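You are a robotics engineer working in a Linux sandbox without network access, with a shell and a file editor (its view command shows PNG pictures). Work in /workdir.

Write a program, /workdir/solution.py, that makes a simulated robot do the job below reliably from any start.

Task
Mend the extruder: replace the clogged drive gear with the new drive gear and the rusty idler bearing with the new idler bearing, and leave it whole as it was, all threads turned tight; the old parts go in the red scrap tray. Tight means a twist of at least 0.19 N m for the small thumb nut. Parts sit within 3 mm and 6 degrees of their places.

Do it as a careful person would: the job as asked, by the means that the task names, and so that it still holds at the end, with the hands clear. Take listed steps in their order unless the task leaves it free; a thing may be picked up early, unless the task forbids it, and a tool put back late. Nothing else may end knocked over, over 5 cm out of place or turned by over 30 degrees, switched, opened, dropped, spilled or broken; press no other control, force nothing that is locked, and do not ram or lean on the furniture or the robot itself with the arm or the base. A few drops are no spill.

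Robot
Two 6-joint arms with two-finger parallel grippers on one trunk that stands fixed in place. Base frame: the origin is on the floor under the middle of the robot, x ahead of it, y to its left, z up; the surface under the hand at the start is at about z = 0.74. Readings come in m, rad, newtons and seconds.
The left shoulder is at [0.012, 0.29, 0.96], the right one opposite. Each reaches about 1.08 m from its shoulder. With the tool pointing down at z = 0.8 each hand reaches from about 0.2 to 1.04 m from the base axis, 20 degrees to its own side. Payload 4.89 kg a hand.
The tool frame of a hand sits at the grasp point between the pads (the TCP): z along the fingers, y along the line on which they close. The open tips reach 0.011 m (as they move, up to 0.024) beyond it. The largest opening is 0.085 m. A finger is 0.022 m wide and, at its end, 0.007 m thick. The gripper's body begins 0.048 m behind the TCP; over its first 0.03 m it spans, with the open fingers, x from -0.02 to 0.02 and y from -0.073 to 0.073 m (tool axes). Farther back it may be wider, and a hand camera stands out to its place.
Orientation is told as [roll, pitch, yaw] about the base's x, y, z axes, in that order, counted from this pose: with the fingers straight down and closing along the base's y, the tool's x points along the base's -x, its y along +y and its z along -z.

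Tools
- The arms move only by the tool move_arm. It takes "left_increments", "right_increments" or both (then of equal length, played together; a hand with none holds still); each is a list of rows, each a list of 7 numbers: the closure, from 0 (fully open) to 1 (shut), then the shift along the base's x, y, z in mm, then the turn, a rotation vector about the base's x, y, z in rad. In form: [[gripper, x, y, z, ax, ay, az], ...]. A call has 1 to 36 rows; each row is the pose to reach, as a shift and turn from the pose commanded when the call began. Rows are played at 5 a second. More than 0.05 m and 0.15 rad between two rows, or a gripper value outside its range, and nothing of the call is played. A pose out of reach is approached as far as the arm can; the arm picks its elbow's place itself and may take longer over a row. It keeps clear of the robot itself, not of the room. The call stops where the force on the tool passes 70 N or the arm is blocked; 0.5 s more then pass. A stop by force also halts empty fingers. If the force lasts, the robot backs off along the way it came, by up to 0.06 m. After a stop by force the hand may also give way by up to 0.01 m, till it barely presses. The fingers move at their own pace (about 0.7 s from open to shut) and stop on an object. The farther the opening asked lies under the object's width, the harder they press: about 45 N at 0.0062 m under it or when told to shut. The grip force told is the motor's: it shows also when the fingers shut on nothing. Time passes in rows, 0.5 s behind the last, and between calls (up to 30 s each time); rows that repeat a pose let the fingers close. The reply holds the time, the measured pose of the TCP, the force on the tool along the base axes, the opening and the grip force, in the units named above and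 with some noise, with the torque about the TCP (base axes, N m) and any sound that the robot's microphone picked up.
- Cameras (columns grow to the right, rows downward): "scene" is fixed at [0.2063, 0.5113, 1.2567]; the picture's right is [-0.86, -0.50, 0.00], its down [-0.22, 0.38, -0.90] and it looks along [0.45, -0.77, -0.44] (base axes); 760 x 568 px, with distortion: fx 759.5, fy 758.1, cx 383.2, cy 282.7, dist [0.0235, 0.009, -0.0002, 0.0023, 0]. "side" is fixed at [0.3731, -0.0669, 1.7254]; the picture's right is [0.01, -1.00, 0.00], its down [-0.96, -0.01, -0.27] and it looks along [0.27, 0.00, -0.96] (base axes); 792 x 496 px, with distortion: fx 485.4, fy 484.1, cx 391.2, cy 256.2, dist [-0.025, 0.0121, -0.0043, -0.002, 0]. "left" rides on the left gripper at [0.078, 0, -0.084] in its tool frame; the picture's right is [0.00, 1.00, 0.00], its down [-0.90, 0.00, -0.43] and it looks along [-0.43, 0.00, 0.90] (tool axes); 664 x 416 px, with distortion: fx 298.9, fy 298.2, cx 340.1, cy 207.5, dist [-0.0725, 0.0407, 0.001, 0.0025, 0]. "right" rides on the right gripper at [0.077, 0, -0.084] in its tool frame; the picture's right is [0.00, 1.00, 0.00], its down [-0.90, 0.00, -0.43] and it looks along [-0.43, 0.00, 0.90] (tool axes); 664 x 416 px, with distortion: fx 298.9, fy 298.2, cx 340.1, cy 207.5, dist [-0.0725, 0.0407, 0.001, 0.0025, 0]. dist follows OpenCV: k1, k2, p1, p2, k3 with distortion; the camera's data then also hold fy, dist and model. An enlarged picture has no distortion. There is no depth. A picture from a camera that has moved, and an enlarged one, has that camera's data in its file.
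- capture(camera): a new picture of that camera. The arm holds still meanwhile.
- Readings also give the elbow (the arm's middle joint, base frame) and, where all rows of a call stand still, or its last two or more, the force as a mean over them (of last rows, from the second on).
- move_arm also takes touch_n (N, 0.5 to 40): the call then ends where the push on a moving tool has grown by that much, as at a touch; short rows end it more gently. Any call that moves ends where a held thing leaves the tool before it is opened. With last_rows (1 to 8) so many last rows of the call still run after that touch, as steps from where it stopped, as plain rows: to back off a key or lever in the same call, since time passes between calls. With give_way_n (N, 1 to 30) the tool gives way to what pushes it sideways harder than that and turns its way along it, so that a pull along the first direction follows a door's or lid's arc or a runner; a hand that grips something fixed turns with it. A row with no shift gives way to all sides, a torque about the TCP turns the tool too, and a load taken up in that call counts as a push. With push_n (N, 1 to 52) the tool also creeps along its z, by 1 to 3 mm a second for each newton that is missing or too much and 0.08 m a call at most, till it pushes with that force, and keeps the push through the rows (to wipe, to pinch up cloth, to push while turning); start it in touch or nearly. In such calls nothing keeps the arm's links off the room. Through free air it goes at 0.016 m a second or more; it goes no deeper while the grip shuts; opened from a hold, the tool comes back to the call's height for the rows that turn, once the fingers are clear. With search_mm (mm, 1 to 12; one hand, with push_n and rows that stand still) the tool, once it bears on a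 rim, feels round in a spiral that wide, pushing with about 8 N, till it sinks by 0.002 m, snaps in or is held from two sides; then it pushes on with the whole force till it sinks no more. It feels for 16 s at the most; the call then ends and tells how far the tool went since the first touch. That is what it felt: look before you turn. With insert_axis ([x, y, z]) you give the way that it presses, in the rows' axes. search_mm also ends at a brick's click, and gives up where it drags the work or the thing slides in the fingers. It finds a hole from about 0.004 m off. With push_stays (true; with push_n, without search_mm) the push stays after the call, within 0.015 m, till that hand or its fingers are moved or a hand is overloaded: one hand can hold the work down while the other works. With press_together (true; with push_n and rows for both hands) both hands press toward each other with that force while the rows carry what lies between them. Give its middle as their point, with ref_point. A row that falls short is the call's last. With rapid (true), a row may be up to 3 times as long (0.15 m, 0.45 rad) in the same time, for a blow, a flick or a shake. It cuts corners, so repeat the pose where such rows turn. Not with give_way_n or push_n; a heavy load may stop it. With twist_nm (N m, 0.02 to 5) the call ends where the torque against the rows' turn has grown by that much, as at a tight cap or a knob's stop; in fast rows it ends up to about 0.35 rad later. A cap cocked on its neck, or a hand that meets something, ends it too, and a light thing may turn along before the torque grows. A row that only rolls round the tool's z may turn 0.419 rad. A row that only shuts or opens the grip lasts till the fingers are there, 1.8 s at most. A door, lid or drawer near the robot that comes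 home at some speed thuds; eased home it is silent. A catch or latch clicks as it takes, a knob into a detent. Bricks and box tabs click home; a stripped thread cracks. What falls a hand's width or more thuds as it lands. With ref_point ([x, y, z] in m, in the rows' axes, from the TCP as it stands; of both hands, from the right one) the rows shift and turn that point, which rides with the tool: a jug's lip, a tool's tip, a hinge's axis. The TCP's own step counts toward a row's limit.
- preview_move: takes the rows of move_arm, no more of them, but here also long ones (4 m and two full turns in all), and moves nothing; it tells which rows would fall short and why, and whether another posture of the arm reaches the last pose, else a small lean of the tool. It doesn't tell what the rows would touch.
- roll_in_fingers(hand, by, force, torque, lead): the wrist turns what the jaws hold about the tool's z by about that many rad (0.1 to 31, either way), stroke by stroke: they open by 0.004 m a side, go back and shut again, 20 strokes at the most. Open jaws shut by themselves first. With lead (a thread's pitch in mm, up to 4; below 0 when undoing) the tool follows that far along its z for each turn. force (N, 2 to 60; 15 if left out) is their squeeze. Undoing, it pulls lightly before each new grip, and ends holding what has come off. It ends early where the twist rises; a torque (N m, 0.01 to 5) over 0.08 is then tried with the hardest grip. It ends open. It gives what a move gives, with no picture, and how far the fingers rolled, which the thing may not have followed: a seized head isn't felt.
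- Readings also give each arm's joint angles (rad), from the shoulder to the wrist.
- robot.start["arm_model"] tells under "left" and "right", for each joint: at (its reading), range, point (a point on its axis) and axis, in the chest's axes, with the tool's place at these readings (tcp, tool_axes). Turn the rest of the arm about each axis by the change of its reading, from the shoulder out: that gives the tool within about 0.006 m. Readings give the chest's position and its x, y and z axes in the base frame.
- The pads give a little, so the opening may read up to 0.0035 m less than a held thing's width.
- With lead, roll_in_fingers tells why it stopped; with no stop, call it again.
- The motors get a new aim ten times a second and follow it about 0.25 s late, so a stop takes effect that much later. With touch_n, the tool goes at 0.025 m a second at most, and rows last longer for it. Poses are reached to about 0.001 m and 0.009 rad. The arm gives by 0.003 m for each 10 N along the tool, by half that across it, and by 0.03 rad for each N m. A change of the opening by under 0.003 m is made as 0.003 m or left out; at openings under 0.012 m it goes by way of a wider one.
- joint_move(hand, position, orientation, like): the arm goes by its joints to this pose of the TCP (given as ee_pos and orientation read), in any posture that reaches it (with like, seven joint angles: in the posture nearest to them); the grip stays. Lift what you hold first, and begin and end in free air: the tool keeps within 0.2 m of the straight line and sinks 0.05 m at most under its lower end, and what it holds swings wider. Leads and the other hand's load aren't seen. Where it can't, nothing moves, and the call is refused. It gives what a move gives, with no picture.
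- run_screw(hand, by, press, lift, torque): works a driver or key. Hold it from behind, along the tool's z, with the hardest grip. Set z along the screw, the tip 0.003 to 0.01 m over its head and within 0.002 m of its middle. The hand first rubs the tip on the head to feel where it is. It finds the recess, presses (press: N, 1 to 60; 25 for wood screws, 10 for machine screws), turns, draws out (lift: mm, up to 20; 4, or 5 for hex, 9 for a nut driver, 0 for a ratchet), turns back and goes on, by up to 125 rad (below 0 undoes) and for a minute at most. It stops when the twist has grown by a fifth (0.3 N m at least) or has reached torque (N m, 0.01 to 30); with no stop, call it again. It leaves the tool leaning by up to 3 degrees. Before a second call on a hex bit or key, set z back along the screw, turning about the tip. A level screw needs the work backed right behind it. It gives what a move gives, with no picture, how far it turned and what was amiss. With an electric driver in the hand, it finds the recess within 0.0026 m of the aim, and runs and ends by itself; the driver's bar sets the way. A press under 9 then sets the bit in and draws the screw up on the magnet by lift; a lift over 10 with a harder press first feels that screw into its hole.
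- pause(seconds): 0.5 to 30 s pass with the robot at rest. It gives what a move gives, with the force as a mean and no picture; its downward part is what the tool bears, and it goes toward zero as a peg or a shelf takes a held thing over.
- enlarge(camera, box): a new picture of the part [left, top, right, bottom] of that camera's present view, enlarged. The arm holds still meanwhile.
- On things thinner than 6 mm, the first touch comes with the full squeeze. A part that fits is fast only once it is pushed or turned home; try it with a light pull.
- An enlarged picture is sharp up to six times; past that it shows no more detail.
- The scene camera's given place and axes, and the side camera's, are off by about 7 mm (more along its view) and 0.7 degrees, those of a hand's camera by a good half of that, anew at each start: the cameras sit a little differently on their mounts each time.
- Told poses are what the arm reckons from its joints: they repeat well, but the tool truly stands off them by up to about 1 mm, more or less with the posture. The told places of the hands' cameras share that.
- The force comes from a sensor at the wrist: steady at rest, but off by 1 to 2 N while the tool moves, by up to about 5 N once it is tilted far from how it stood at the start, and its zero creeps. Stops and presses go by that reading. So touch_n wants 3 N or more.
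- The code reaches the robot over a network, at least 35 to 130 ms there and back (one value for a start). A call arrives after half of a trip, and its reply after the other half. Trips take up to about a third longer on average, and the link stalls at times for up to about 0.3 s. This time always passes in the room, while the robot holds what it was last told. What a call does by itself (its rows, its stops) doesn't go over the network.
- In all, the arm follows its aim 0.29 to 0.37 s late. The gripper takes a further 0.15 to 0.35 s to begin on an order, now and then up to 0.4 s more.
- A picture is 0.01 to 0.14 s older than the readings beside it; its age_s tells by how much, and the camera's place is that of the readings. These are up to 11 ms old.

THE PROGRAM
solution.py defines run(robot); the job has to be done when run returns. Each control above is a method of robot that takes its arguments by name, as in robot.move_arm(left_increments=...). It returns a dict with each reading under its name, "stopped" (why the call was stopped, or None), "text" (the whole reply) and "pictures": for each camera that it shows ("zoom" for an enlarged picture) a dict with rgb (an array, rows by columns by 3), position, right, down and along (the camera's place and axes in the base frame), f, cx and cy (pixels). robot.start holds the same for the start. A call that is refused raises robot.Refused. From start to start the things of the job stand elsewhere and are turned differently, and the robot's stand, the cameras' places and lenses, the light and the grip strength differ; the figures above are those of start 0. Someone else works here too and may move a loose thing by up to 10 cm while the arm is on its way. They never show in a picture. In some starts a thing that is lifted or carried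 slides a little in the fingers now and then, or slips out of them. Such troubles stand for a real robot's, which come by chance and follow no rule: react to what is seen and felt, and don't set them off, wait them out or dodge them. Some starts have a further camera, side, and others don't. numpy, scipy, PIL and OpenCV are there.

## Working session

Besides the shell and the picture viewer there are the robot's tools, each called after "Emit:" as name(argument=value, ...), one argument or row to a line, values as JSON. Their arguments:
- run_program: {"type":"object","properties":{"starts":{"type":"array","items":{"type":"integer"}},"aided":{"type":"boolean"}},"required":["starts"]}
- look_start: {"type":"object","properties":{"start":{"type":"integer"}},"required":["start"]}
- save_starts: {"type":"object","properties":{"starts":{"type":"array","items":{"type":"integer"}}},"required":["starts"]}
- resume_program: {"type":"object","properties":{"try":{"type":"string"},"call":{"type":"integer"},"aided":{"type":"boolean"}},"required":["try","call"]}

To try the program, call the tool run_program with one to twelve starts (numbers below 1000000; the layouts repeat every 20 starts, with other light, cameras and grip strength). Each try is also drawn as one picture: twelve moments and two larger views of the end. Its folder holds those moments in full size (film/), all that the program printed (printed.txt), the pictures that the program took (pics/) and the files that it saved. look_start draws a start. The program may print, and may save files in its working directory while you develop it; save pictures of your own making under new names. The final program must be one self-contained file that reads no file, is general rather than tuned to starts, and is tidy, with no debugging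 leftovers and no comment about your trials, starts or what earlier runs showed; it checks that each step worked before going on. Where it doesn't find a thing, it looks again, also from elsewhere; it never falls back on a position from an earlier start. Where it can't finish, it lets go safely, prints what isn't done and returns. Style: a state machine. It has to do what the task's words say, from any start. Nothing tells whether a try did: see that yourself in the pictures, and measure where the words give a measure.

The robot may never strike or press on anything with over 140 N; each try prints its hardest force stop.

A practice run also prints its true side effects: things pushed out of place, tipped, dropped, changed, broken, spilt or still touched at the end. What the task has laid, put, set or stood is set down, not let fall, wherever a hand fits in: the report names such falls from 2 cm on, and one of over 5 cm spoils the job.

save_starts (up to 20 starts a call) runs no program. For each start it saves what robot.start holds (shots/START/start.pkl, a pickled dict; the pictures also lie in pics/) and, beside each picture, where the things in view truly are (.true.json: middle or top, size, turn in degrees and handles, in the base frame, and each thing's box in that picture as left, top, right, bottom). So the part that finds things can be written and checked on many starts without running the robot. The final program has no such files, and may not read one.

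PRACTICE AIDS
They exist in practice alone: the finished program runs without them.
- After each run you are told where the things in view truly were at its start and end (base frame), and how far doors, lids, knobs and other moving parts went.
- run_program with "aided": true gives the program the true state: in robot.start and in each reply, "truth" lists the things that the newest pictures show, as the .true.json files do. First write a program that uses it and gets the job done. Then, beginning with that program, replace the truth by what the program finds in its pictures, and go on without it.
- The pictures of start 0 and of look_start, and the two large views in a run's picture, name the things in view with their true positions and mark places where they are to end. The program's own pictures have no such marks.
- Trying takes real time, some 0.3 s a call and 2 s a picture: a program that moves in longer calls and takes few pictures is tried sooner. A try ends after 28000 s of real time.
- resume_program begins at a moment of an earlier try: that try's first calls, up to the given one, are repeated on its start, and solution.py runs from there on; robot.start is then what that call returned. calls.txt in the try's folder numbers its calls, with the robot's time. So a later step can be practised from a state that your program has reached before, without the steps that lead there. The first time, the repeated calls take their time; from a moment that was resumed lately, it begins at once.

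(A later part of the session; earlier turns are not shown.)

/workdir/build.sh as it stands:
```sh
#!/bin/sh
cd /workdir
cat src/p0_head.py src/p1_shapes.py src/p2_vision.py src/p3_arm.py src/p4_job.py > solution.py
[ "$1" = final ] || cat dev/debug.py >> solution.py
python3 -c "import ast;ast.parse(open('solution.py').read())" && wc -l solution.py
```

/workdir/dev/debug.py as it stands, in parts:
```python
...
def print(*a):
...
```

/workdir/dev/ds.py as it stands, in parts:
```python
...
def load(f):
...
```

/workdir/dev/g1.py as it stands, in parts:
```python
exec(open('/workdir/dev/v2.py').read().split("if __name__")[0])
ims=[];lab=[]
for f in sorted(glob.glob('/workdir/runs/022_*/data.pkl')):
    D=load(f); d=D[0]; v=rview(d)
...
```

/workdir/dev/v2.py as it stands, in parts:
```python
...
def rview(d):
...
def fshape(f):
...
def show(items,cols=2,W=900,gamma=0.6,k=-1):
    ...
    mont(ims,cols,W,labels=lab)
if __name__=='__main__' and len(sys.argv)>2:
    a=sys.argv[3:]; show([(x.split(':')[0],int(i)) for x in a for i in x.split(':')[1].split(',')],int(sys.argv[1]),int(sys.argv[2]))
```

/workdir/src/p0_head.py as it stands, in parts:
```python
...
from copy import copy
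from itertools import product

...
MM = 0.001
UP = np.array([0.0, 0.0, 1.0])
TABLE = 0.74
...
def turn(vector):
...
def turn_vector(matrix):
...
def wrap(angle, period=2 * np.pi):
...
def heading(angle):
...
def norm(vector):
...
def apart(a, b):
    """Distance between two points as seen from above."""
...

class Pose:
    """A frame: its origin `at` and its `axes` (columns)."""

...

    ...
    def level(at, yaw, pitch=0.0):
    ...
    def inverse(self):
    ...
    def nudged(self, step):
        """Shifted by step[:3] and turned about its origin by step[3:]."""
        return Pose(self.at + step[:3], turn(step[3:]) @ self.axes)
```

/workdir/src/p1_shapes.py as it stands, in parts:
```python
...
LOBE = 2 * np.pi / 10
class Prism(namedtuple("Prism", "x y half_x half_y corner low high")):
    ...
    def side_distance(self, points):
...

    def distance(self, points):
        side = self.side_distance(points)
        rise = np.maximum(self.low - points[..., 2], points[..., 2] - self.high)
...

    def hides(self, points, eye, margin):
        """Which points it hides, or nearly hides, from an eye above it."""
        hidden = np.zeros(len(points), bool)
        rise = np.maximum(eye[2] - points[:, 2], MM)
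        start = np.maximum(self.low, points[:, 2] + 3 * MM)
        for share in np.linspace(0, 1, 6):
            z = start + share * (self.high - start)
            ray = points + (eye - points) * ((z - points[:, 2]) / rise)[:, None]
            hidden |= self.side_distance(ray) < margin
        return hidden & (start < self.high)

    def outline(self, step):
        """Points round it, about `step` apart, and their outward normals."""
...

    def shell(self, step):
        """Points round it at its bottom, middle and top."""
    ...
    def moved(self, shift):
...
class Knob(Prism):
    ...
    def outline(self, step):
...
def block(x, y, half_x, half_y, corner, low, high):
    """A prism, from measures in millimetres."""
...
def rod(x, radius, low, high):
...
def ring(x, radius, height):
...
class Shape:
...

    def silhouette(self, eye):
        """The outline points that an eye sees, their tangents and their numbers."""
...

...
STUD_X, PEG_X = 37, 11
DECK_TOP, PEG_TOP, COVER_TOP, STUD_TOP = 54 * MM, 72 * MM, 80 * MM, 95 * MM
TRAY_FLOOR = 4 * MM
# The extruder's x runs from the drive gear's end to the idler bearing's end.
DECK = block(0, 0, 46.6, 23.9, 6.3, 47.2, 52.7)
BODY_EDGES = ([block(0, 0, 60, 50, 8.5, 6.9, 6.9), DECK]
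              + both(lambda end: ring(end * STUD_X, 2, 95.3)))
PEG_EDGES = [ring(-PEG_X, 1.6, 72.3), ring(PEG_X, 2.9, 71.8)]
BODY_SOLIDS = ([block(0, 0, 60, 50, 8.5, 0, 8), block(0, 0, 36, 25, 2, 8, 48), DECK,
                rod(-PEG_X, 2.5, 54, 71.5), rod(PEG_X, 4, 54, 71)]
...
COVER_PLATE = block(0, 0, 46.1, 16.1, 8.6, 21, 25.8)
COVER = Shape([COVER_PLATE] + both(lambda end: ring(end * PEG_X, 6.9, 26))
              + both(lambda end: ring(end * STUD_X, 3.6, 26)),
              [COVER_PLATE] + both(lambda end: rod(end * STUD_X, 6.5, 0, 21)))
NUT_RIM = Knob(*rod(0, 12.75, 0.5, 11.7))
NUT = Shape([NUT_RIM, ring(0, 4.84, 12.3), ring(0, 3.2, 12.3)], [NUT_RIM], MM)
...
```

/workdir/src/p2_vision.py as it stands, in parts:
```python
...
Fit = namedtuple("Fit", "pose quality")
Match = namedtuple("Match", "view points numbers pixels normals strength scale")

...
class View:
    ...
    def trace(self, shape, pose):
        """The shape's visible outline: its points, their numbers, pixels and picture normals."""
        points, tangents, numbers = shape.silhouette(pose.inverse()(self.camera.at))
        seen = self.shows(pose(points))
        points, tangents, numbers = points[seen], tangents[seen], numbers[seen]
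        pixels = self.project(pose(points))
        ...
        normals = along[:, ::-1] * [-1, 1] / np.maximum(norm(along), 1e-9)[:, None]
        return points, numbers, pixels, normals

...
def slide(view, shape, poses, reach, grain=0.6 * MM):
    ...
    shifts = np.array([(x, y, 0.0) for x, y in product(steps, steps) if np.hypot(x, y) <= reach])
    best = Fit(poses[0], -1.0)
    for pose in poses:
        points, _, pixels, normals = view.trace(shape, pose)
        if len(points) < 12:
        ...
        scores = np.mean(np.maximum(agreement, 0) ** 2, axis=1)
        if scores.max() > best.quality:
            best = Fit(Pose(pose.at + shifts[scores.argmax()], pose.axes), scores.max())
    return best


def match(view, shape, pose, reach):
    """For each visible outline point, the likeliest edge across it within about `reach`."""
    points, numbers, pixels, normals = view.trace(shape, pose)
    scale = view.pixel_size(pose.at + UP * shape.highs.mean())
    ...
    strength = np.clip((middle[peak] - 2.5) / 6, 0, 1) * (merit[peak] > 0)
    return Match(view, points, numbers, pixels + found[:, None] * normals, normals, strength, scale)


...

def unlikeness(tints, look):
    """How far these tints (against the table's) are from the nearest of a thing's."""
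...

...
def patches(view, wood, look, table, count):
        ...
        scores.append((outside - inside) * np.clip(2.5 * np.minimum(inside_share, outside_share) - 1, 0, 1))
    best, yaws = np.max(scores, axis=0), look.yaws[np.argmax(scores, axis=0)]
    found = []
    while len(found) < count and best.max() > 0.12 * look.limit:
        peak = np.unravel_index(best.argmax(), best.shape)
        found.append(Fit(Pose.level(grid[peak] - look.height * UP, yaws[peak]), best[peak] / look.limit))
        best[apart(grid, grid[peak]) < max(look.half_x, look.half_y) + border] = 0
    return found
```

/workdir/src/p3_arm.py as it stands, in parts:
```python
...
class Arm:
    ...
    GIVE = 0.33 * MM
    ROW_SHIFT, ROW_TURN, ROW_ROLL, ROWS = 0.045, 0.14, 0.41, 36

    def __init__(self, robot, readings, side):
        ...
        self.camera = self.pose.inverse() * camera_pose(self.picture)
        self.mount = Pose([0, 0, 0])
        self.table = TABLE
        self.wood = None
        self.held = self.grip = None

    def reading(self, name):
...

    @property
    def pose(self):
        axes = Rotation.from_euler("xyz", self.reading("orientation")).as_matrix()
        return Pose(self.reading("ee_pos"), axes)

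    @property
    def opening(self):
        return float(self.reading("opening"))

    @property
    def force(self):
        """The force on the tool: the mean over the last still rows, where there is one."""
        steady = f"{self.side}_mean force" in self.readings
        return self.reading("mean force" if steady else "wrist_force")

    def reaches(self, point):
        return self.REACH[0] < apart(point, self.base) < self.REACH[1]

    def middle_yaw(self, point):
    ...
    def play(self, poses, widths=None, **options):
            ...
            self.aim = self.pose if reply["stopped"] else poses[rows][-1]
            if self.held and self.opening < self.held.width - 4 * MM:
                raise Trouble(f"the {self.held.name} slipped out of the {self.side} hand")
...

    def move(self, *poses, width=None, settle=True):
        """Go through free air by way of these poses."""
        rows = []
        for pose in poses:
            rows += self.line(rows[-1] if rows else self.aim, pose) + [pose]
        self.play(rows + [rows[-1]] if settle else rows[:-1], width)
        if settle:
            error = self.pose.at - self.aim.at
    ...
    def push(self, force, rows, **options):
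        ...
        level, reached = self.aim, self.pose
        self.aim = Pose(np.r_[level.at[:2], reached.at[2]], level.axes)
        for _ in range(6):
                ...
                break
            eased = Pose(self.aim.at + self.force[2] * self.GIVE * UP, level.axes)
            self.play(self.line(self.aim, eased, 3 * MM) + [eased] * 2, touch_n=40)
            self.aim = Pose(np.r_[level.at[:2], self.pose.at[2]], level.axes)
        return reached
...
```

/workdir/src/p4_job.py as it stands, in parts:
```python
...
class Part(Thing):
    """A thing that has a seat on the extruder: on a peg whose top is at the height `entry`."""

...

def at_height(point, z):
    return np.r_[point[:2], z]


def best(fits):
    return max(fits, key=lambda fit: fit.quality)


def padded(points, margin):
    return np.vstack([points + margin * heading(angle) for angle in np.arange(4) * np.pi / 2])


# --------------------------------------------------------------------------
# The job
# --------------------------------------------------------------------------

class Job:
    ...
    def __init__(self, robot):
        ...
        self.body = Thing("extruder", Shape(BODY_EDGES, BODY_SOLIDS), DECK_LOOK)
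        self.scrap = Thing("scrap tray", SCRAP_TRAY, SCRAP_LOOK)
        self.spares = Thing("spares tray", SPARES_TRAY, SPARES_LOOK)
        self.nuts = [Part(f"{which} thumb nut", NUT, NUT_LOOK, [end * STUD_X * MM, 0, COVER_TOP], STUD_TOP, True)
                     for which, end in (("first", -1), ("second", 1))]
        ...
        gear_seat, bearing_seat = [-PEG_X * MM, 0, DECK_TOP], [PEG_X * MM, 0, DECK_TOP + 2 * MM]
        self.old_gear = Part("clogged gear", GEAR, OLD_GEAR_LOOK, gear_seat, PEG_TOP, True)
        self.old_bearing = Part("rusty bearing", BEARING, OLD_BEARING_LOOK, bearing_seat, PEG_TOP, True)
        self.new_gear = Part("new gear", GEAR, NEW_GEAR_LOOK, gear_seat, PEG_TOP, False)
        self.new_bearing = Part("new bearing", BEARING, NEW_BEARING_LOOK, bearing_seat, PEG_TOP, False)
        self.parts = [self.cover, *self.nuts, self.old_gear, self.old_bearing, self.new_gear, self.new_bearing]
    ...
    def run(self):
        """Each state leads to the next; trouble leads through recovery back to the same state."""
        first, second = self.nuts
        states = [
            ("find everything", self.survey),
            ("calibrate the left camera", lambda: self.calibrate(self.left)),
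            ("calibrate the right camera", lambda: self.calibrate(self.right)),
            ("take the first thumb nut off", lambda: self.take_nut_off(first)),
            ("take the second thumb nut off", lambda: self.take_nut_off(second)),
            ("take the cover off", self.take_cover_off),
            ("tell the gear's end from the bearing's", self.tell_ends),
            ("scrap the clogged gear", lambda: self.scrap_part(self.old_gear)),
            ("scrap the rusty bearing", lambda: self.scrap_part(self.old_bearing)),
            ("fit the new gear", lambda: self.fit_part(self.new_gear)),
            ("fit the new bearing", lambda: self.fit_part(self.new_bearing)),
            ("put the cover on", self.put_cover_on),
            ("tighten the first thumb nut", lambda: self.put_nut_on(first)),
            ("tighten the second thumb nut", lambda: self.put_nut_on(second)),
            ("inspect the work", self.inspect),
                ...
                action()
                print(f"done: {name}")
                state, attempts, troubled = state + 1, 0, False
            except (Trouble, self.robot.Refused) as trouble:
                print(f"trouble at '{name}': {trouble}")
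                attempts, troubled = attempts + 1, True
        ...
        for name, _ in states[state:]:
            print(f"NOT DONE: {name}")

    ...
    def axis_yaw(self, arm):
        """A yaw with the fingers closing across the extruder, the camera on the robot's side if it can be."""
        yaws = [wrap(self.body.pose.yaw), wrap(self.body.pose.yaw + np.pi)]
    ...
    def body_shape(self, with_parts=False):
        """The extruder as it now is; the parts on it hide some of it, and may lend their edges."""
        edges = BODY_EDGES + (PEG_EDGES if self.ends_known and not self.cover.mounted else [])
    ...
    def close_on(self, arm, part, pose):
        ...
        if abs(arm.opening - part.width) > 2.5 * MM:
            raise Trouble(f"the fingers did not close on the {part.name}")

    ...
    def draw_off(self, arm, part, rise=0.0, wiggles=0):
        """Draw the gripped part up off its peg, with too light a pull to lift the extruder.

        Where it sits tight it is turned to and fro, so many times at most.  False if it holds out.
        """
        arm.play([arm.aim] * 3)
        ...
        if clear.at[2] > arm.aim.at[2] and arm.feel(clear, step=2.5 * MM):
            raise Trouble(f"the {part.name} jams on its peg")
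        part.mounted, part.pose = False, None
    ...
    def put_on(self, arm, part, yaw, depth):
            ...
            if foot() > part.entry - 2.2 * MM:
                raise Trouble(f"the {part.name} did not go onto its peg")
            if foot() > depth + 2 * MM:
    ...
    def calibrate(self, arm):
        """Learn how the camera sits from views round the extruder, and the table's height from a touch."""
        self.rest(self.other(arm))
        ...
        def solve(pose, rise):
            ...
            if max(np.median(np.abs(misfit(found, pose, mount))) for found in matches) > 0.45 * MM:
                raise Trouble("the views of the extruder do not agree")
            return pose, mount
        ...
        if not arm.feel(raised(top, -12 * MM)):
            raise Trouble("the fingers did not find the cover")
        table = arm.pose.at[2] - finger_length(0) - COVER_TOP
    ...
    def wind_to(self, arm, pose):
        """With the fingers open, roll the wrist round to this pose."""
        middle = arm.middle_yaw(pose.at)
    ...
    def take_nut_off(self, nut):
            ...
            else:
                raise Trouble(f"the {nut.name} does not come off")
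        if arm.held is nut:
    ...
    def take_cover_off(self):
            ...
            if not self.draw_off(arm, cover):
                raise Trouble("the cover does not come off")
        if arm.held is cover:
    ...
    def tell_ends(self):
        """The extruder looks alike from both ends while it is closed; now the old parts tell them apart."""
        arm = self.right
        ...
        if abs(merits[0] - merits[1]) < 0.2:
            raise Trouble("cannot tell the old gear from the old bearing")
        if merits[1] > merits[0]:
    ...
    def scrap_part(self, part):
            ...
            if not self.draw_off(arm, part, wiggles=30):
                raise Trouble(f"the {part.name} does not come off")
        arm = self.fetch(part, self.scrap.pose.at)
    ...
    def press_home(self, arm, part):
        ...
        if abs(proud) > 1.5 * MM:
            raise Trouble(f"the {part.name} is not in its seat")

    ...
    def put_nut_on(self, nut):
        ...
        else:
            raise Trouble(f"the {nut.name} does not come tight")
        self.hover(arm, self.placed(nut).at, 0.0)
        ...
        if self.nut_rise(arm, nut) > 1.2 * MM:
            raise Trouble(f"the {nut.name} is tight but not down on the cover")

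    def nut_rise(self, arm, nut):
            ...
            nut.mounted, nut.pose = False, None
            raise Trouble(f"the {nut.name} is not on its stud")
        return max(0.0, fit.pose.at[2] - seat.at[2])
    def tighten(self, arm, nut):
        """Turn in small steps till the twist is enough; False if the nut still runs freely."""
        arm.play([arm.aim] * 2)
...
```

```bash
cd /workdir; cp -r src dev/src_v2; python3 - <<'E'
import re
p='src/p1_shapes.py'; s=open(p).read()
a=s.index('    def hides(self'); b=s.index('    def outline(self, step):')
s=s[:a]+'''    def hides(self, points, eye, margin):
        """Which points it hides, or nearly hides, from an eye."""
        rays = (eye - points) / norm(eye - points)[:, None] + 1e-9
        box = np.array([[self.x - self.half_x - margin, self.y - self.half_y - margin, self.low],
                        [self.x + self.half_x + margin, self.y + self.half_y + margin, self.high]])
        crossings = (box[:, None] - points) / rays
        enter = np.maximum(crossings.min(axis=0).max(axis=1), 3 * MM)
        leave = crossings.max(axis=0).min(axis=1)
        within = points + rays * np.linspace(enter, leave, 6)[:, :, None]
        return (enter < leave) & (self.side_distance(within) < margin).any(axis=0)

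'''+s[b:]
a=s.index('    def silhouette(self'); b=s.index('    def distance(self, points):\n        return np.min([solid')
s=s[:a]+'''    def rims(self, eye):
        """Where a face that is turned to the eye meets one that is not: points, tangents and owners."""
        facing = np.sum(self.normals[:, :2] * (eye[:2] - self.points), axis=1) > 0
        for heights, shown in ((self.highs, eye[2] > self.highs), (self.lows, eye[2] < self.lows)):
            some = facing != shown
            yield np.c_[self.points[some], heights[some]], np.cross(UP, self.normals[some]), self.owner[some]

    def flanks(self, eye):
        """Where the rounded sides turn away from the eye, in the same form."""
        for number, prism in enumerate(self.edges):
            sight = np.array([prism.x, prism.y, prism.high]) - eye
            count = int((prism.high - prism.low) * norm(sight[:2]) / norm(sight) / self.step)
            if count and prism.corner and prism.side_distance(eye) > 0:
                rim = self.points[self.owner == number]
                bearings = np.angle((rim - eye[:2]) @ [1, 1j] / (sight[0] + 1j * sight[1]))
                heights = prism.low + (np.arange(count) + 0.5) / count * (prism.high - prism.low)
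                for point in rim[[bearings.argmin(), bearings.argmax()]]:
                    yield np.c_[np.tile(point, (count, 1)), heights], np.tile(UP, (count, 1)), np.full(count, number)

    def silhouette(self, eye):
        """The outline points that an eye sees, and their tangents."""
        points, tangents, owners = (np.concatenate(lists) for lists in zip(*self.rims(eye), *self.flanks(eye)))
        seen = np.ones(len(points), bool)
        for solid in self.solids:
            own = np.array([edge[:4] == solid[:4] and edge.low < edge.high for edge in self.edges])
            seen &= own[owners] | ~solid.hides(points, eye, 0.8 * MM)
        return points[seen], tangents[seen]

'''+s[b:]
s=s.replace('''COVER = Shape([COVER_PLATE] + both(lambda end: ring(end * PEG_X, 6.9, 26))
              + both(lambda end: ring(end * STUD_X, 3.6, 26)),
              [COVER_PLATE] + both(lambda end: rod(end * STUD_X, 6.5, 0, 21)))
''','''COVER_LEGS = both(lambda end: rod(end * STUD_X, 6.5, 0, 21))
COVER = Shape([COVER_PLATE]
              + [ring(end * x, radius, height) for x, radius, height in
                 ((PEG_X, 6.9, 26), (STUD_X, 3.6, 26), (PEG_X, 6.9, 20.9), (STUD_X, 3.6, 0)) for end in (-1, 1)]
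              + COVER_LEGS, [COVER_PLATE] + COVER_LEGS)
''')
open(p,'w').write(s)
p='src/p2_vision.py'; s=open(p).read()
s=s.replace('"view points numbers pixels normals strength scale"','"view points pixels normals strength scale"')
s=s.replace('''its points, their numbers, pixels and picture normals."""
        points, tangents, numbers = shape''','''its points, their pixels and their normals in the picture."""
        points, tangents = shape''')
s=s.replace('points, tangents, numbers = points[seen], tangents[seen], numbers[seen]','points, tangents = points[seen], tangents[seen]')
s=s.replace('return points, numbers, pixels, normals','return points, pixels, normals')
s=s.replace('points, _, pixels, normals = view.trace','points, pixels, normals = view.trace')
s=s.replace('points, numbers, pixels, normals = view.trace','points, pixels, normals = view.trace')
s=s.replace('Match(view, points, numbers, pixels','Match(view, points, pixels')
open(p,'w').write(s)
E
cat > dev/g2.py <<'E'
exec(open('/workdir/dev/v2.py').read().split("if __name__")[0])
from collections import defaultdict
S=defaultdict(list)
for f in sorted(glob.glob('/workdir/runs/022_*/data.pkl'))[:8]:
    D=load(f)
    for i,d in enumerate(D[:50]):
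        fs=[x for x in d['fits'] if x[5]>.4]
        if not fs: continue
        v=rview(d)
        for nm in set(x[0] for x in fs):
            x=max([x for x in fs if x[0]==nm],key=lambda x:x[5])
            p=Pose(x[3],x[4]); sh=fshape(x)
            r=refine([v],sh,p,[.01,.01,0,0,0,.1],.5*MM)
            S[nm,x[6].replace('best<','').split('<')[0]+('<'+x[6].split('<')[-1])].append((x[5],r.quality,norm(r.pose.at-p.at)/MM))
for k,v in sorted(S.items()):
    v=np.array(v); print(k,len(v),'old mean/min %.2f %.2f new %.2f %.2f shift mean/max %.2f %.2f'%(v[:,0].mean(),v[:,0].min(),v[:,1].mean(),v[:,1].min(),v[:,2].mean(),v[:,2].max()))
E
python3 dev/g2.py
```

```text
('BEARING', 'locate<pick') 16 old mean/min 0.93 0.87 new 0.93 0.88 shift mean/max 0.01 0.01
('BEARING', 'locate<spot') 10 old mean/min 0.74 0.50 new 0.73 0.47 shift mean/max 0.02 0.09
('BEARING', 'measure_grip<fit_part') 8 old mean/min 0.90 0.86 new 0.89 0.86 shift mean/max 0.01 0.03
('BEARING', 'measure_grip<scrap_part') 8 old mean/min 0.79 0.75 new 0.79 0.75 shift mean/max 0.01 0.02
('BEARING', 'tell_ends<tell_ends') 8 old mean/min 0.74 0.64 new 0.75 0.66 shift mean/max 0.00 0.01
('BODY', 'calibrate<calibrate') 61 old mean/min 0.90 0.77 new 0.89 0.77 shift mean/max 0.00 0.01
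('BODY', 'locate<calibrate') 3 old mean/min 0.86 0.83 new 0.85 0.82 shift mean/max 0.02 0.03
('BODY', 'locate<measure_body') 87 old mean/min 0.82 0.59 new 0.80 0.54 shift mean/max 0.03 0.11
('BODY', 'locate<spot') 8 old mean/min 0.84 0.80 new 0.83 0.77 shift mean/max 0.02 0.05
('COVER', 'locate<pick') 16 old mean/min 0.81 0.42 new 0.79 0.41 shift mean/max 0.01 0.05
('COVER', 'locate<spot') 3 old mean/min 0.79 0.79 new 0.80 0.79 shift mean/max 0.00 0.01
('COVER', 'measure_grip<park_part') 8 old mean/min 0.81 0.76 new 0.77 0.71 shift mean/max 0.00 0.01
('COVER', 'measure_grip<put_cover_on') 7 old mean/min 0.82 0.72 new 0.79 0.68 shift mean/max 0.01 0.02
('GEAR', 'locate<pick') 21 old mean/min 0.95 0.88 new 0.95 0.88 shift mean/max 0.00 0.00
('GEAR', 'locate<spot') 11 old mean/min 0.93 0.83 new 0.92 0.85 shift mean/max 0.01 0.01
('GEAR', 'measure_grip<fit_part') 8 old mean/min 0.98 0.95 new 0.96 0.93 shift mean/max 0.00 0.01
('GEAR', 'measure_grip<scrap_part') 8 old mean/min 0.93 0.87 new 0.92 0.86 shift mean/max 0.00 0.00
('GEAR', 'tell_ends<tell_ends') 8 old mean/min 0.81 0.76 new 0.83 0.77 shift mean/max 0.00 0.01
('LEAFLET', 'locate<spot') 8 old mean/min 0.94 0.75 new 0.86 0.55 shift mean/max 1.21 2.12
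('NUT', 'locate<pick') 21 old mean/min 0.98 0.96 new 0.98 0.96 shift mean/max 0.01 0.03
('NUT', 'locate<spot') 1 old mean/min 0.94 0.94 new 0.93 0.93 shift mean/max 0.00 0.00
('NUT', 'measure_grip<park_part') 16 old mean/min 0.81 0.52 new 0.82 0.52 shift mean/max 0.02 0.04
('NUT', 'measure_grip<put_nut_on') 9 old mean/min 0.95 0.90 new 0.95 0.90 shift mean/max 0.01 0.03
('NUT', 'nut_rise<put_nut_on') 7 old mean/min 0.96 0.93 new 0.97 0.94 shift mean/max 0.01 0.01
('SCRAP_TRAY', 'locate<scrap_part') 16 old mean/min 1.00 0.99 new 0.61 0.48 shift mean/max 0.75 1.00
('SCRAP_TRAY', 'locate<spot') 8 old mean/min 0.86 0.79 new 0.12 0.00 shift mean/max 0.20 0.66
('SPARES_TRAY', 'locate<spot') 9 old mean/min 0.87 0.55 new 0.14 0.00 shift mean/max 0.75 1.58
```

```bash
cd /workdir; python3 - <<'E'
exec(open('/workdir/dev/v2.py').read().split("if __name__")[0])
items=[]
for f in sorted(glob.glob('/workdir/runs/022_*/data.pkl')):
    D=pickle.load(open(f,'rb')); c=[]
    for i,d in enumerate(D):
        if d['held']!='cover' and d['fits'] and 'measure_body' in d['fits'][0][6]:
            c.append((max(x[5] for x in d['fits']),f.split('/')[-2],i))
    items.append(min(c))
items.sort(); print([(round(q,2),r,i) for q,r,i in items])
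show([(r,i) for q,r,i in items[:4]],2,930)
E
```

```text
[(0.59, '022_start112', 20), (0.62, '022_start115', 20), (0.67, '022_start101', 38), (0.69, '022_start111', 24), (0.74, '022_start114', 17), (0.75, '022_start108', 18), (0.77, '022_start117', 29), (0.78, '022_start110', 15), (0.79, '022_start116', 15), (0.79, '022_start107', 13), (0.8, '022_start113', 43), (0.8, '022_start109', 15)]
```

View /workdir/dev/a.png

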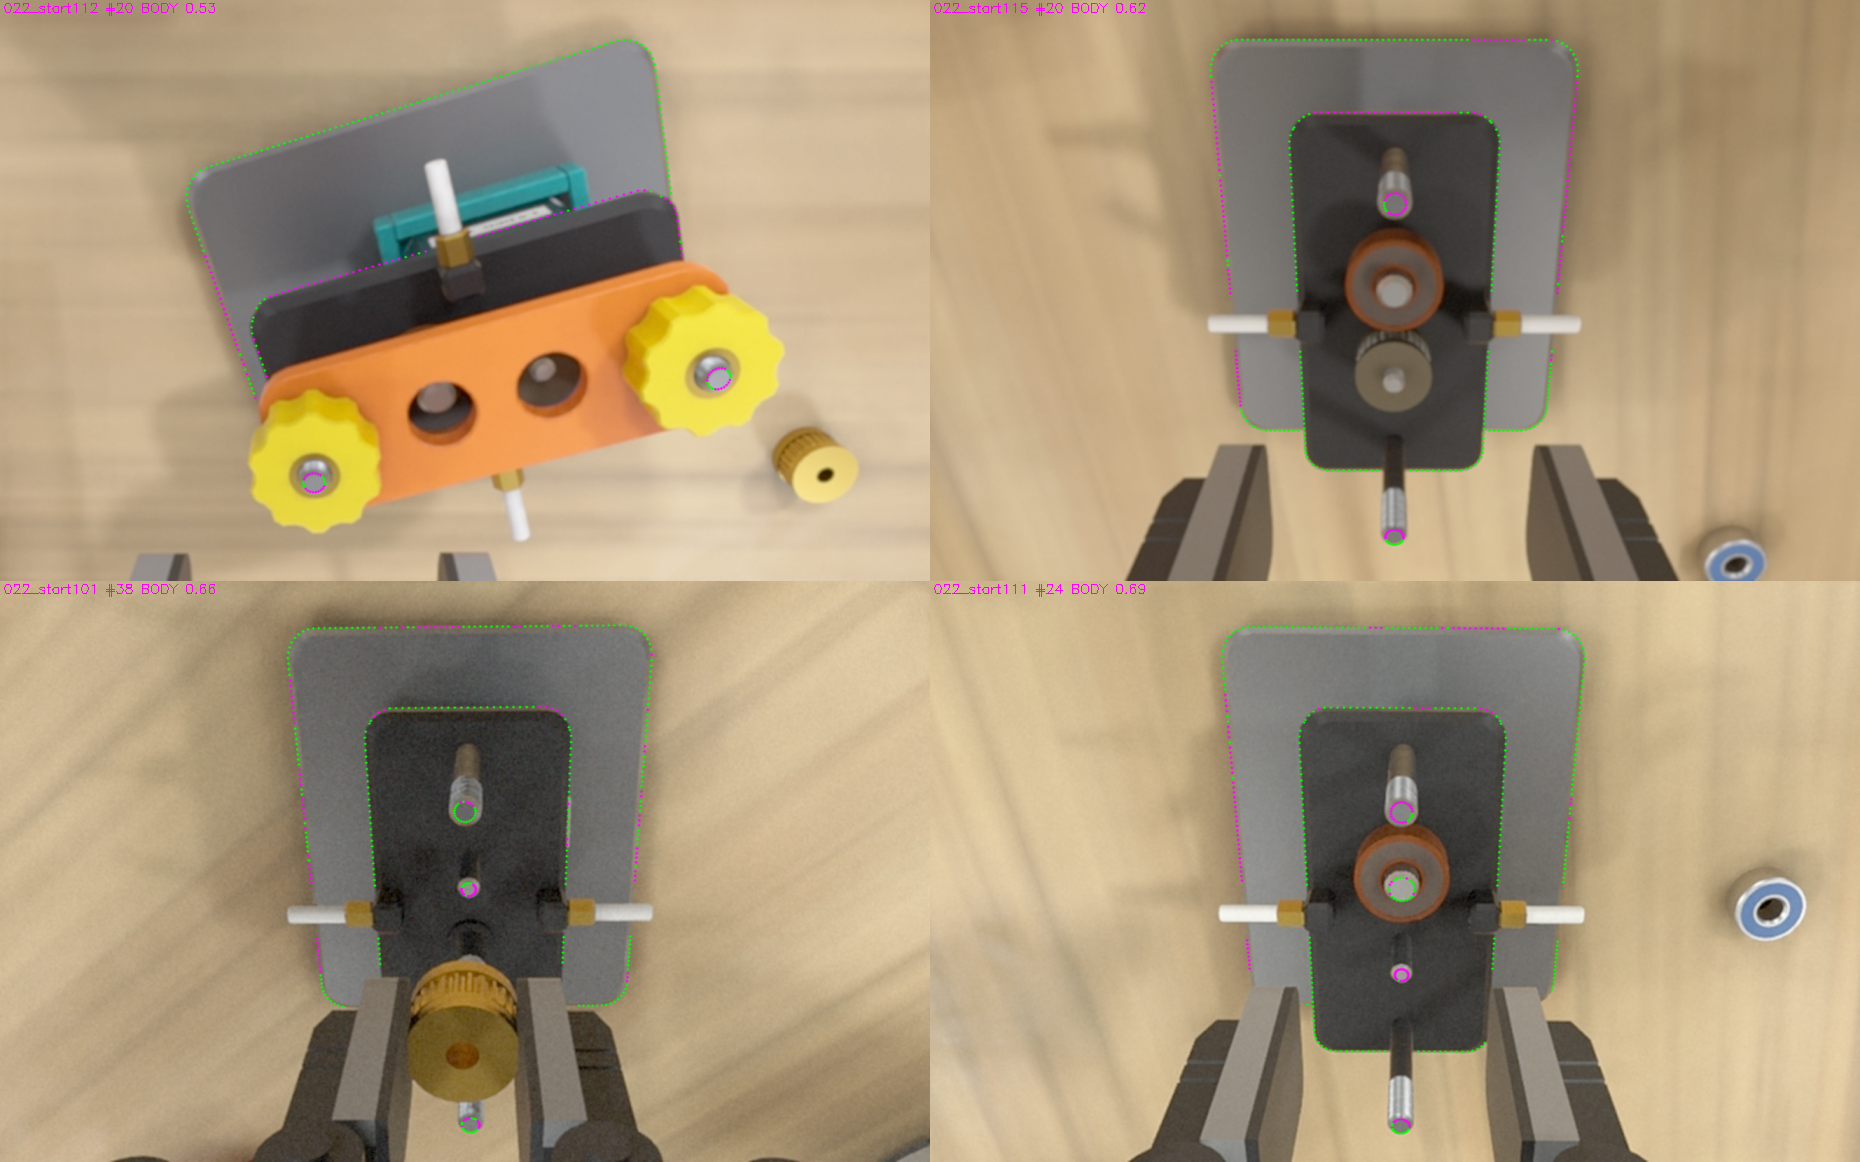

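```bash
cd /workdir; python3 - <<'E'
p='src/p0_head.py'; s=open(p).read()
s=s.replace('''        return Pose(self.at + step[:3], turn(step[3:]) @ self.axes)
''','''        return Pose(self.at + step[:3], turn(step[3:]) @ self.axes)

    def raised(self, rise):
        return Pose(self.at + rise * UP, self.axes)

    def backed(self, distance):
        """Shifted along its own z."""
        return self * Pose(distance * UP)

    def angle_to(self, other):
        return norm(turn_vector(other.axes @ self.axes.T))


ORIGIN = Pose([0, 0, 0])
HALF_TURN = Pose.level(ORIGIN.at, np.pi)
''')
s=s.replace('''class Pose:
''','''def at_height(point, z):
    return np.r_[point[:2], z]


def padded(points, margin):
    return np.vstack([points + margin * heading(angle) for angle in np.arange(4) * np.pi / 2])


class Pose:
''')
s=s.replace("from itertools import product","from itertools import islice, product")
open(p,'w').write(s)

p='src/p2_vision.py'; s=open(p).read()
s=s.replace('''def unlikeness(''','''def best(fits):
    return max(fits, key=lambda fit: fit.quality)


def search(view, shape, guesses, reach, doubt):
    """The shape's best fit within `reach` of one of the guesses."""
    size = min(shape.edges[0].half_y, 0.04)
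    rough = slide(view, shape, guesses, reach, grain=0.3 * MM + 0.02 * size)
    return best(refine([view], shape, rough.pose, doubt, 0.6 * MM + share * size) for share in (0.035, 0.01))


def unlikeness(''')
s=s.replace('''    best = Fit(poses[0], -1.0)
''','''    fits = [Fit(poses[0], -1.0)]
''')
s=s.replace('''        if scores.max() > best.quality:
            best = Fit(Pose(pose.at + shifts[scores.argmax()], pose.axes), scores.max())
    return best
''','''        fits.append(Fit(Pose(pose.at + shifts[scores.argmax()], pose.axes), scores.max()))
    return best(fits)
''')
s=s.replace('''    best, yaws = np.max(scores, axis=0), look.yaws[np.argmax(scores, axis=0)]
    found = []
    while len(found) < count and best.max() > 0.12 * look.limit:
        peak = np.unravel_index(best.argmax(), best.shape)
        found.append(Fit(Pose.level(grid[peak] - look.height * UP, yaws[peak]), best[peak] / look.limit))
        best[apart(grid, grid[peak]) < max(look.half_x, look.half_y) + border] = 0
    return found
''','''    contrast, yaws = np.max(scores, axis=0), look.yaws[np.argmax(scores, axis=0)]
    found = []
    while len(found) < count and contrast.max() > 0.12 * look.limit:
        peak = np.unravel_index(contrast.argmax(), contrast.shape)
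        found.append(Pose.level(grid[peak] - look.height * UP, yaws[peak]))
        contrast[apart(grid, grid[peak]) < max(look.half_x, look.half_y) + border] = 0
    return found


def wood_tint(view):
    grid = table_grid(0.01, TABLE)
    return np.median(view.tints(grid[view.shows(grid) & (apart(grid, [0.5, 0.0]) < 0.4)]), axis=0)


def table_top(views, wood):
    """Points of the table, and how far each is from its edge or from the end of what the views show of it."""
    cell = 5 * MM
    grid = table_grid(cell, TABLE)
    bare = np.any([view.shows(grid) & (norm((view.tints(grid) - wood) * [1, 1, 0.15]) < 0.2) for view in views], axis=0)
    bare = cv2.morphologyEx(np.pad(bare, 1).astype(np.uint8), cv2.MORPH_OPEN, np.ones((5, 5), np.uint8))
    outline = max(cv2.findContours(bare, cv2.RETR_EXTERNAL, cv2.CHAIN_APPROX_SIMPLE)[0], key=cv2.contourArea)
    top = cv2.fillConvexPoly(np.zeros_like(bare), cv2.convexHull(outline), 1)
    inland = cell * cv2.distanceTransform(top, cv2.DIST_L2, 5)[1:-1:3, 1:-1:3]
    return grid[::3, ::3][inland > 0], inland[inland > 0]
''')
open(p,'w').write(s)

p='src/p3_arm.py'; s=open(p).read()
s=s.replace('''    ROW_SHIFT, ROW_TURN, ROW_ROLL, ROWS = 0.045, 0.14, 0.41, 36
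''','''    ROW_SHIFT, ROW_CARRY, ROW_TURN, ROW_ROLL, ROWS = 0.045, 0.025, 0.14, 0.41, 36
''')
s=s.replace('''        self.mount = Pose([0, 0, 0])
''','''        self.mount = ORIGIN
''')
s=s.replace('''        self.held = self.grip = None
''','''        self.held = self.grip = self.bite = None
''')
s=s.replace('''    def reaches(self, point):
        return self.REACH[0] < apart(point, self.base) < self.REACH[1]
''','''    @property
    def slipped(self):
        return self.held is not None and self.opening < self.bite - 3.5 * MM

    def hold(self, part, pose, bite):
        """From now on the part, which is at this pose and `bite` wide between the pads, goes with the hand."""
        self.held, self.grip, self.bite = part, self.aim.inverse() * pose, bite

    def points(self, width=0.0):
        """Points all over the hand and what it holds, in the hand frame."""
        if self.held:
            return np.vstack([hand_points(self.bite), self.grip(self.held.hull)])
        return hand_points(max(self.width, width))

    def reaches(self, point):
        distance = apart(point, self.base)
        return (self.REACH[0] < distance) & (distance < self.REACH[1])
''')
s=s.replace("if self.held and self.opening < self.held.width - 4 * MM:","if self.slipped:")
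s=s.replace('''    def move(self, *poses, width=None, settle=True):
        """Go through free air by way of these poses."""
        rows = []
        for pose in poses:
            rows += self.line(rows[-1] if rows else self.aim, pose) + [pose]
        self.play(rows + [rows[-1]] if settle else rows[:-1], width)
''','''    def move(self, *poses, width=None, settle=True, careful=False):
        """Go through free air by way of these poses; if `careful`, slowly and stopping at a touch."""
        rows, step = [], 5 * MM if careful else self.ROW_CARRY if self.held else self.ROW_SHIFT
        for pose in poses:
            rows += self.line(rows[-1] if rows else self.aim, pose, step) + [pose]
        if self.play(rows + [rows[-1]] if settle else rows[:-1], width, **({"touch_n": 6} if careful else {})):
            raise Trouble(f"the {self.side} hand met something on its way")
''')
s=s.replace("eased = Pose(self.aim.at + self.force[2] * self.GIVE * UP, level.axes)","eased = self.aim.raised(self.force[2] * self.GIVE)")
s=s.replace("Pose(np.r_[level.at[:2], reached.at[2]], level.axes)","Pose(at_height(level.at, reached.at[2]), level.axes)")
s=s.replace("Pose(np.r_[level.at[:2], self.pose.at[2]], level.axes)","Pose(at_height(level.at, self.pose.at[2]), level.axes)")
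open(p,'w').write(s)
E
cat > src/p4_things.py <<'E'

# --------------------------------------------------------------------------
# The things on the table
# --------------------------------------------------------------------------

# A way to take a part: the hand's pose, the part's width between the pads, and
# how much room (as a length) it would have to gain to be preferred.
Grip = namedtuple("Grip", "pose width cost")


class Thing:
    """While it is `lost`, its pose is only where it was last known to be."""

    def __init__(self, name, shape, look):
        self.name, self.shape, self.look = name, shape, look
        self.pose, self.lost = None, True
        self.hull = np.vstack([prism.shell(8 * MM) for prism in shape.solids])


class Part(Thing):
    """A thing that has a seat on the extruder, on a peg whose top is at the height `entry`.

    It is gripped with the finger tips `lift` above its foot, and is safely on its
    peg once its foot is `catch` below the entry.  While it is `mounted` it stands
    `rise` above its seat.  `stances` are the ways it can rest, upright first.
    """

    def __init__(self, name, shape, look, seat, entry, lift, catch, mounted):
        super().__init__(name, shape, look)
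        self.seat, self.entry, self.lift, self.catch = Pose(seat), entry, lift, catch
        self.mounted, self.lost, self.rise = mounted, not mounted, 0.0
        self.width = 2 * shape.solids[0].half_y
        self.height = shape.solids[0].high
        self.centre = self.height / 2 * UP
        self.spins = np.arange(6) * LOBE / 6 if shape is NUT else [0.0]

    @property
    def middle(self):
        return self.pose(self.centre)

    def resting(self, axes):
        """Its pose when it rests, turned so, on level ground with its middle over the origin."""
        return Pose(-at_height(axes @ self.centre, (self.hull @ axes[2]).min()), axes)

    def upright_grip(self, foot, yaw, offset=0.0):
        return Pose.level(foot + offset * heading(yaw) + (self.lift + finger_length(self.width)) * UP, yaw)


class RoundPart(Part):
    """A nut, a gear or a bearing: alike from both faces."""

    def __init__(self, *details):
        super().__init__(*details)
        self.stances = [[self.resting(turn(spin * UP)) for spin in self.spins]] + [
            [self.resting(turn(yaw * UP) @ turn([0, -lean, 0]) @ turn(LOBE / 2 * UP))
             for yaw in np.radians(np.arange(0, 360, 15))] for lean in (np.pi / 2, 1.2, 0.8, 0.4)]

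    def grips(self, ground):
        """Across its middle; one that lies is taken off centre, so that it can be tipped onto its face."""
        if self.pose.tilt < 0.25:
            ways = [(yaw, self.width, 0.0, self.height / 2 - self.lift, 4.5 * MM, 0.0)
                    for yaw in np.radians(np.arange(-165, 181, 15))]
        else:
            along = np.arctan2(*self.pose.axes[1::-1, 2])
            ways = [(along + half * np.pi, self.width, 4 * MM, 4.5 * MM, 3 * MM, 0.0) for half in (0, 1)]
            if self.pose.tilt > 1.4:
                ways += [(along + half * np.pi, self.height, 0.0, 4.5 * MM, 3 * MM, 6 * MM) for half in (-0.5, 0.5)]
        for (yaw, width, offset, depth, spare, cost), pitch, shift, shallow in product(
                ways, (0, 1, -1), (0, 1, -1), (0, 1)):
            tips = Pose.level(self.middle, yaw, 0.4 * pitch) * Pose([6 * MM * shift - offset, 0, shallow * spare - depth])
            corner = tips.at[2] - 11 * MM * np.sin(tips.tilt)
            yield Grip(tips.raised(max(0.0, ground + 1.5 * MM - corner)).backed(finger_length(width)), width,
                       cost + (5 * abs(pitch) + 2.5 * abs(shift) + 4 * shallow) * MM)


class Cover(Part):
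    """`holds` are its grips in its own frame: from above, from below, and by either long edge of its plate."""

    def __init__(self, *details):
        super().__init__(*details)
        self.stances = [[self.resting(turn(swing * UP) @ turn([lean, 0, 0])) for swing in np.linspace(-0.2, 0.2, 9)]
                        for lean in (0.0, 1.15, -1.15, np.pi, 0.0)]
        thickness = COVER_PLATE.high - COVER_PLATE.low
        tips = [Grip(Pose([x * MM, 0, self.lift]), self.width, abs(x) * 0.1 * MM) for x in (0, -28, 28)]
        tips += [Grip(Pose([x * MM, 0, self.height - MM], turn([np.pi, 0, 0])), self.width, 0.0) for x in (-28, 28)]
        tips += [Grip(Pose([x * MM, side * 4 * MM, self.height - thickness / 2], turn([-side * np.pi / 2, 0, 0])),
                      thickness, 0.0) for x in (-16, 16) for side in (-1, 1)]
        self.holds = [grip._replace(pose=grip.pose.backed(finger_length(grip.width)) * roll)
                      for grip in tips for roll in (ORIGIN, HALF_TURN)]

    def grips(self, ground):
        grips = [hold._replace(pose=self.pose * hold.pose) for hold in self.holds]
        return [grip for grip in grips if grip.pose.tilt < 0.85]

E
cat > src/p5_job.py <<'E'

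# --------------------------------------------------------------------------
# The job
# --------------------------------------------------------------------------

class Job:
    CARRY, TRAVEL, OVER_LEAFLET, SURVEY = 0.075, 0.155, 0.33, 0.42
    FAIR_FIT, GOOD_FIT, SURE_FIT = 0.42, 0.55, 0.72
    PITCH, THREAD = 1 * MM, 6 * MM
    PULL = 5.5
    TIGHT, TIGHT_ENOUGH = 0.30, 0.225
    ATTEMPTS = 8

    def __init__(self, robot):
        self.robot = robot
        readings = dict(robot.start)
        self.left, self.right = self.arms = [Arm(robot, readings, side) for side in ("left", "right")]
        self.leaflet = Thing("leaflet", LEAFLET, LEAFLET_LOOK)
        self.body = Thing("extruder", Shape(BODY_EDGES, BODY_SOLIDS), DECK_LOOK)
        self.scrap = Thing("scrap tray", SCRAP_TRAY, SCRAP_LOOK)
        self.spares = Thing("spares tray", SPARES_TRAY, SPARES_LOOK)
        self.nuts = [RoundPart(f"{which} thumb nut", NUT, NUT_LOOK, [end * STUD_X * MM, 0, COVER_TOP], STUD_TOP,
                               2 * MM, 4 * MM, True) for which, end in (("first", -1), ("second", 1))]
        self.cover = Cover("cover", COVER, COVER_LOOK, [0, 0, DECK_TOP], STUD_TOP, 16.5 * MM, 5 * MM, True)
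        gear = ([-PEG_X * MM, 0, DECK_TOP], PEG_TOP, 5.5 * MM, 4 * MM)
        bearing = ([PEG_X * MM, 0, DECK_TOP + 2 * MM], PEG_TOP, 2 * MM, 1 * MM)
        self.old_gear = RoundPart("clogged gear", GEAR, OLD_GEAR_LOOK, *gear, True)
        self.old_bearing = RoundPart("rusty bearing", BEARING, OLD_BEARING_LOOK, *bearing, True)
        self.new_gear = RoundPart("new gear", GEAR, NEW_GEAR_LOOK, *gear, False)
        self.new_bearing = RoundPart("new bearing", BEARING, NEW_BEARING_LOOK, *bearing, False)
        self.parts = [self.cover, *self.nuts, self.old_gear, self.old_bearing, self.new_gear, self.new_bearing]
        self.things = [self.leaflet, self.body, self.scrap, self.spares, *self.parts]
        self.spots = self.inland = None
        self.ends_known = False

    # ---- the state machine -----------------------------------------------

    def states(self):
        first, second = self.nuts
        return [
            ("find everything", self.survey),
            ("calibrate the left camera", lambda: self.calibrate(self.left)),
            ("calibrate the right camera", lambda: self.calibrate(self.right)),
            ("take the first thumb nut off", lambda: self.take_nut_off(first)),
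            ("take the second thumb nut off", lambda: self.take_nut_off(second)),
            ("take the cover off", self.take_cover_off),
            ("tell the gear's end from the bearing's", self.tell_ends),
            ("scrap the clogged gear", lambda: self.scrap_part(self.old_gear)),
            ("scrap the rusty bearing", lambda: self.scrap_part(self.old_bearing)),
            ("fit the new gear", lambda: self.fit_part(self.new_gear)),
            ("fit the new bearing", lambda: self.fit_part(self.new_bearing)),
            ("fit the cover", lambda: self.fit_part(self.cover)),
            ("tighten the first thumb nut", lambda: self.put_nut_on(first)),
            ("tighten the second thumb nut", lambda: self.put_nut_on(second)),
            ("check that the first thumb nut is still tight", lambda: self.put_nut_on(first)),
            ("check that the old parts are in the scrap tray", self.inspect_scrap),
        ]

    def run(self, state=0):
        """Each state leads to the next; trouble leads through recovery back to the same state."""
        states, attempts = self.states(), 0
        while state < len(states) and attempts < self.ATTEMPTS:
            name, action = states[state]
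            try:
                if attempts:
                    self.recover()
                action()
                print(f"done: {name}")
                state, attempts = state + 1, 0
            except (Trouble, self.robot.Refused) as trouble:
                print(f"trouble at '{name}': {trouble}")
                attempts += 1
        self.leave()
        for name, _ in states[state:]:
            print(f"NOT DONE: {name}")

    def recover(self):
        """Back to empty hands in free air, with the places of all things known."""
        self.free_hands()
        self.find(self.body, self.scrap)
        for part in self.parts:
            if part.lost:
                self.seek(part)
            if not part.mounted and part.middle[2] > TABLE + DECK_TOP:
                self.park_part(self.pick(part, self.body.pose.at))

    def free_hands(self):
        for arm in sorted(self.arms, key=lambda arm: arm.held is not None):
            self.withdraw(arm)
        for arm in self.arms:
            if arm.held:
                self.park_part(arm)

    def withdraw(self, arm):
        """Back out of wherever the hand is; a part that has slipped or that sticks is left behind."""
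        arm.aim = arm.pose
        if arm.held and (arm.slipped or arm.held.mounted):
            self.let_go(arm, lost=True)
        if arm.aim.at[2] < arm.table + self.TRAVEL - 5 * MM or arm.aim.tilt > 0.6:
            if not arm.held:
                arm.set_fingers(min(arm.opening + 8 * MM, arm.WIDEST))
            clear = arm.aim.backed(45 * MM)
            if arm.feel(clear, 4 * MM, 7.0) and arm.held:
                self.let_go(arm, lost=True)
            arm.move(clear, settle=False)

    def leave(self):
        for step in (self.free_hands, self.free_hands, lambda: self.rest(self.left), lambda: self.rest(self.right)):
            try:
                step()
            except (Trouble, self.robot.Refused) as trouble:
                print(f"trouble in clearing the hands: {trouble}")

    # ---- getting about -----------------------------------------------------

    def other(self, arm):
        return self.left if arm is self.right else self.right

    @property
    def worker(self):
        """The arm that works on the extruder."""
        return self.right if self.right.reaches(self.body.pose.at) else self.left

    def placed(self, thing):
        """Where a thing stands, as far as known."""
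        if thing not in self.parts:
            return thing.pose
        if thing.mounted:
            return self.body.pose and self.body.pose * thing.seat.raised(thing.rise)
        return None if thing.lost else thing.pose

    def room(self, points, but=None, floor=0.0):
        """How far each point is from the things, leaving one out, and all that is lower than `floor`."""
        room = np.ones(len(points))
        for thing in self.things:
            pose = self.placed(thing)
            if pose and thing is not but:
                local = pose.inverse()(points)
                for prism in thing.shape.solids:
                    if pose.tilt > 0.1 or pose.at[2] + prism.high > floor:
                        room = np.minimum(room, prism.distance(local))
        return room

    def travel(self, arm, pose, width=None, settle=True):
        """Up, across and down to a pose in free air, no higher than is needed to clear things."""
        points = arm.points(width or 0.0)[::2]
        levels = [self.CARRY] * (arm.held is not None) + [self.TRAVEL, self.OVER_LEAFLET]
        for heights in sorted(product(levels, repeat=2), key=sum):
            ends = [end.raised(max(0.0, arm.table + height - end.at[2]))
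                    for end, height in zip((arm.aim, pose), heights)]
            if self.room(np.vstack([step(points) for step in [ends[0], *arm.line(*ends, 0.02)]])).min() > 10 * MM:
                break
        way = [end for end, low in zip(ends, (arm.aim, pose)) if end.at[2] > low.at[2] + 3 * MM]
        arm.move(*way, pose, width=width, settle=settle)

    def rest(self, arm):
        pose = Pose.level([0.48, 0.46 * arm.sign, TABLE + self.OVER_LEAFLET], 0.0)
        if norm(arm.aim.at - pose.at) > 0.02:
            self.travel(arm, pose, settle=False)

    def go(self, arm, pose, width=None):
        """Travel there, with the other arm out of the way."""
        self.rest(self.other(arm))
        self.travel(arm, pose, width)

    def hover(self, arm, point, yaw, width=None):
        self.go(arm, Pose.level(at_height(point, arm.table + self.TRAVEL), yaw), width)

    def visit(self, arm, part, width=None, aside=0.0):
        """Hover over the part's seat, or beside it, and measure the extruder from there."""
        yaw = 0.0 if part in self.nuts else self.axis_yaw(arm)
        across = heading(yaw + np.pi / 2)
        self.hover(arm, self.body.pose(part.seat.at) - np.copysign(aside, across[0]) * across, yaw, width)
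        self.measure_body(arm)

    def axis_yaw(self, arm):
        """A yaw with the fingers closing across the extruder, the camera on the robot's side if it can be."""
        yaws = [wrap(self.body.pose.yaw), wrap(self.body.pose.yaw + np.pi)]
        return min(yaws, key=lambda yaw: abs(yaw) + 0.3 * abs(wrap(yaw - arm.aim.yaw))
                   + 9 * (not arm.can_turn_to(yaw, self.body.pose.at)))

    # ---- finding and measuring ---------------------------------------------

    def floors(self, arm):
        """The level faces that a part can rest on, from the highest down, as heights and tests of points."""
        faces = [(self.body, COVER_PLATE, COVER_TOP)] * self.cover.mounted
        faces += [(self.body, DECK, DECK_TOP), (self.body, BASE, BASE.high)]
        faces += [(tray, tray.shape.edges[0], TRAY_FLOOR) for tray in (self.scrap, self.spares)]
        for thing, prism, height in faces:
            if thing.pose:
                yield arm.table + height, lambda point: prism.side_distance(thing.pose.inverse()(point)) < 0
        yield arm.table, lambda point: True

    def ground(self, arm, point):
        """The height of the floor that is next under a point."""
        return next((z for z, covers in self.floors(arm) if z < point[2] and covers(point)), arm.table)

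    def landing(self, arm, eye, point, height):
        """Where a thing stands, if its spot at this height is seen in line with the point."""
        for z, covers in self.floors(arm):
            seen = eye + (point - eye) * (z + height - eye[2]) / (point[2] - eye[2])
            if covers(seen):
                return at_height(seen, z)

    def body_shape(self, with_parts=False):
        """The extruder as it now is; the parts on it hide some of it, and may lend their edges."""
        edges = BODY_EDGES + (PEG_EDGES if self.ends_known and not self.cover.mounted else [])
        solids = list(BODY_SOLIDS)
        for part in self.parts:
            if part.mounted:
                place = part.seat.raised(part.rise).at
                solids += [prism.moved(place) for prism in part.shape.solids]
                if with_parts and part is self.cover:
                    edges += [prism.moved(place) for prism in part.shape.edges[:3]]
                if with_parts and part in self.nuts:
                    edges.append(part.shape.edges[1].moved(place))
        return Shape(edges, solids)

    def locate(self, view, shape, guess, reach, swing, rise=2 * MM):
        """Fit a shape that stands within `reach` and `swing` of the guess, and about `rise` above or below it."""
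        steps = int(np.ceil(swing * shape.edges[0].half_y / (1.5 * MM)))
        guesses = [guess.nudged(np.r_[0, 0, 0, yaw * UP]) for yaw in np.linspace(-swing, swing, 2 * steps + 1)]
        return search(view, shape, guesses, reach, [0.01, 0.01, rise, 0, 0, 0.1])

    def locate_flat(self, view, thing, guess, reach, swing):
        """The same for a tray or the leaflet, which is then slid along the line of sight onto the table."""
        pose, quality = self.locate(view, thing.shape, guess, reach, swing)
        ray = pose.at - view.camera.at
        return Fit(Pose(pose.at + ray * (guess.at[2] - pose.at[2]) / ray[2], pose.axes), quality)

    def make_out(self, arm, part, spot, reach, rise=2 * MM):
        """Fit a loose part that rests, whichever way up, within `reach` of a level pose on the ground."""
        view = arm.look(spot(padded(np.vstack([stance[0](part.hull) for stance in part.stances[:2]]), reach)))
        fits = []
        for stance in part.stances:
            lean = 0.15 if fits else 0.0
            fits.append(search(view, part.shape, [spot * pose for pose in stance], reach,
                               [0.01, 0.01, rise, lean, lean, 0.1]))
            if fits[0].quality > self.SURE_FIT:
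                break
        return best(fits)

    def outlooks(self):
        """Places to look from, and whether they are close enough to search the extruder itself."""
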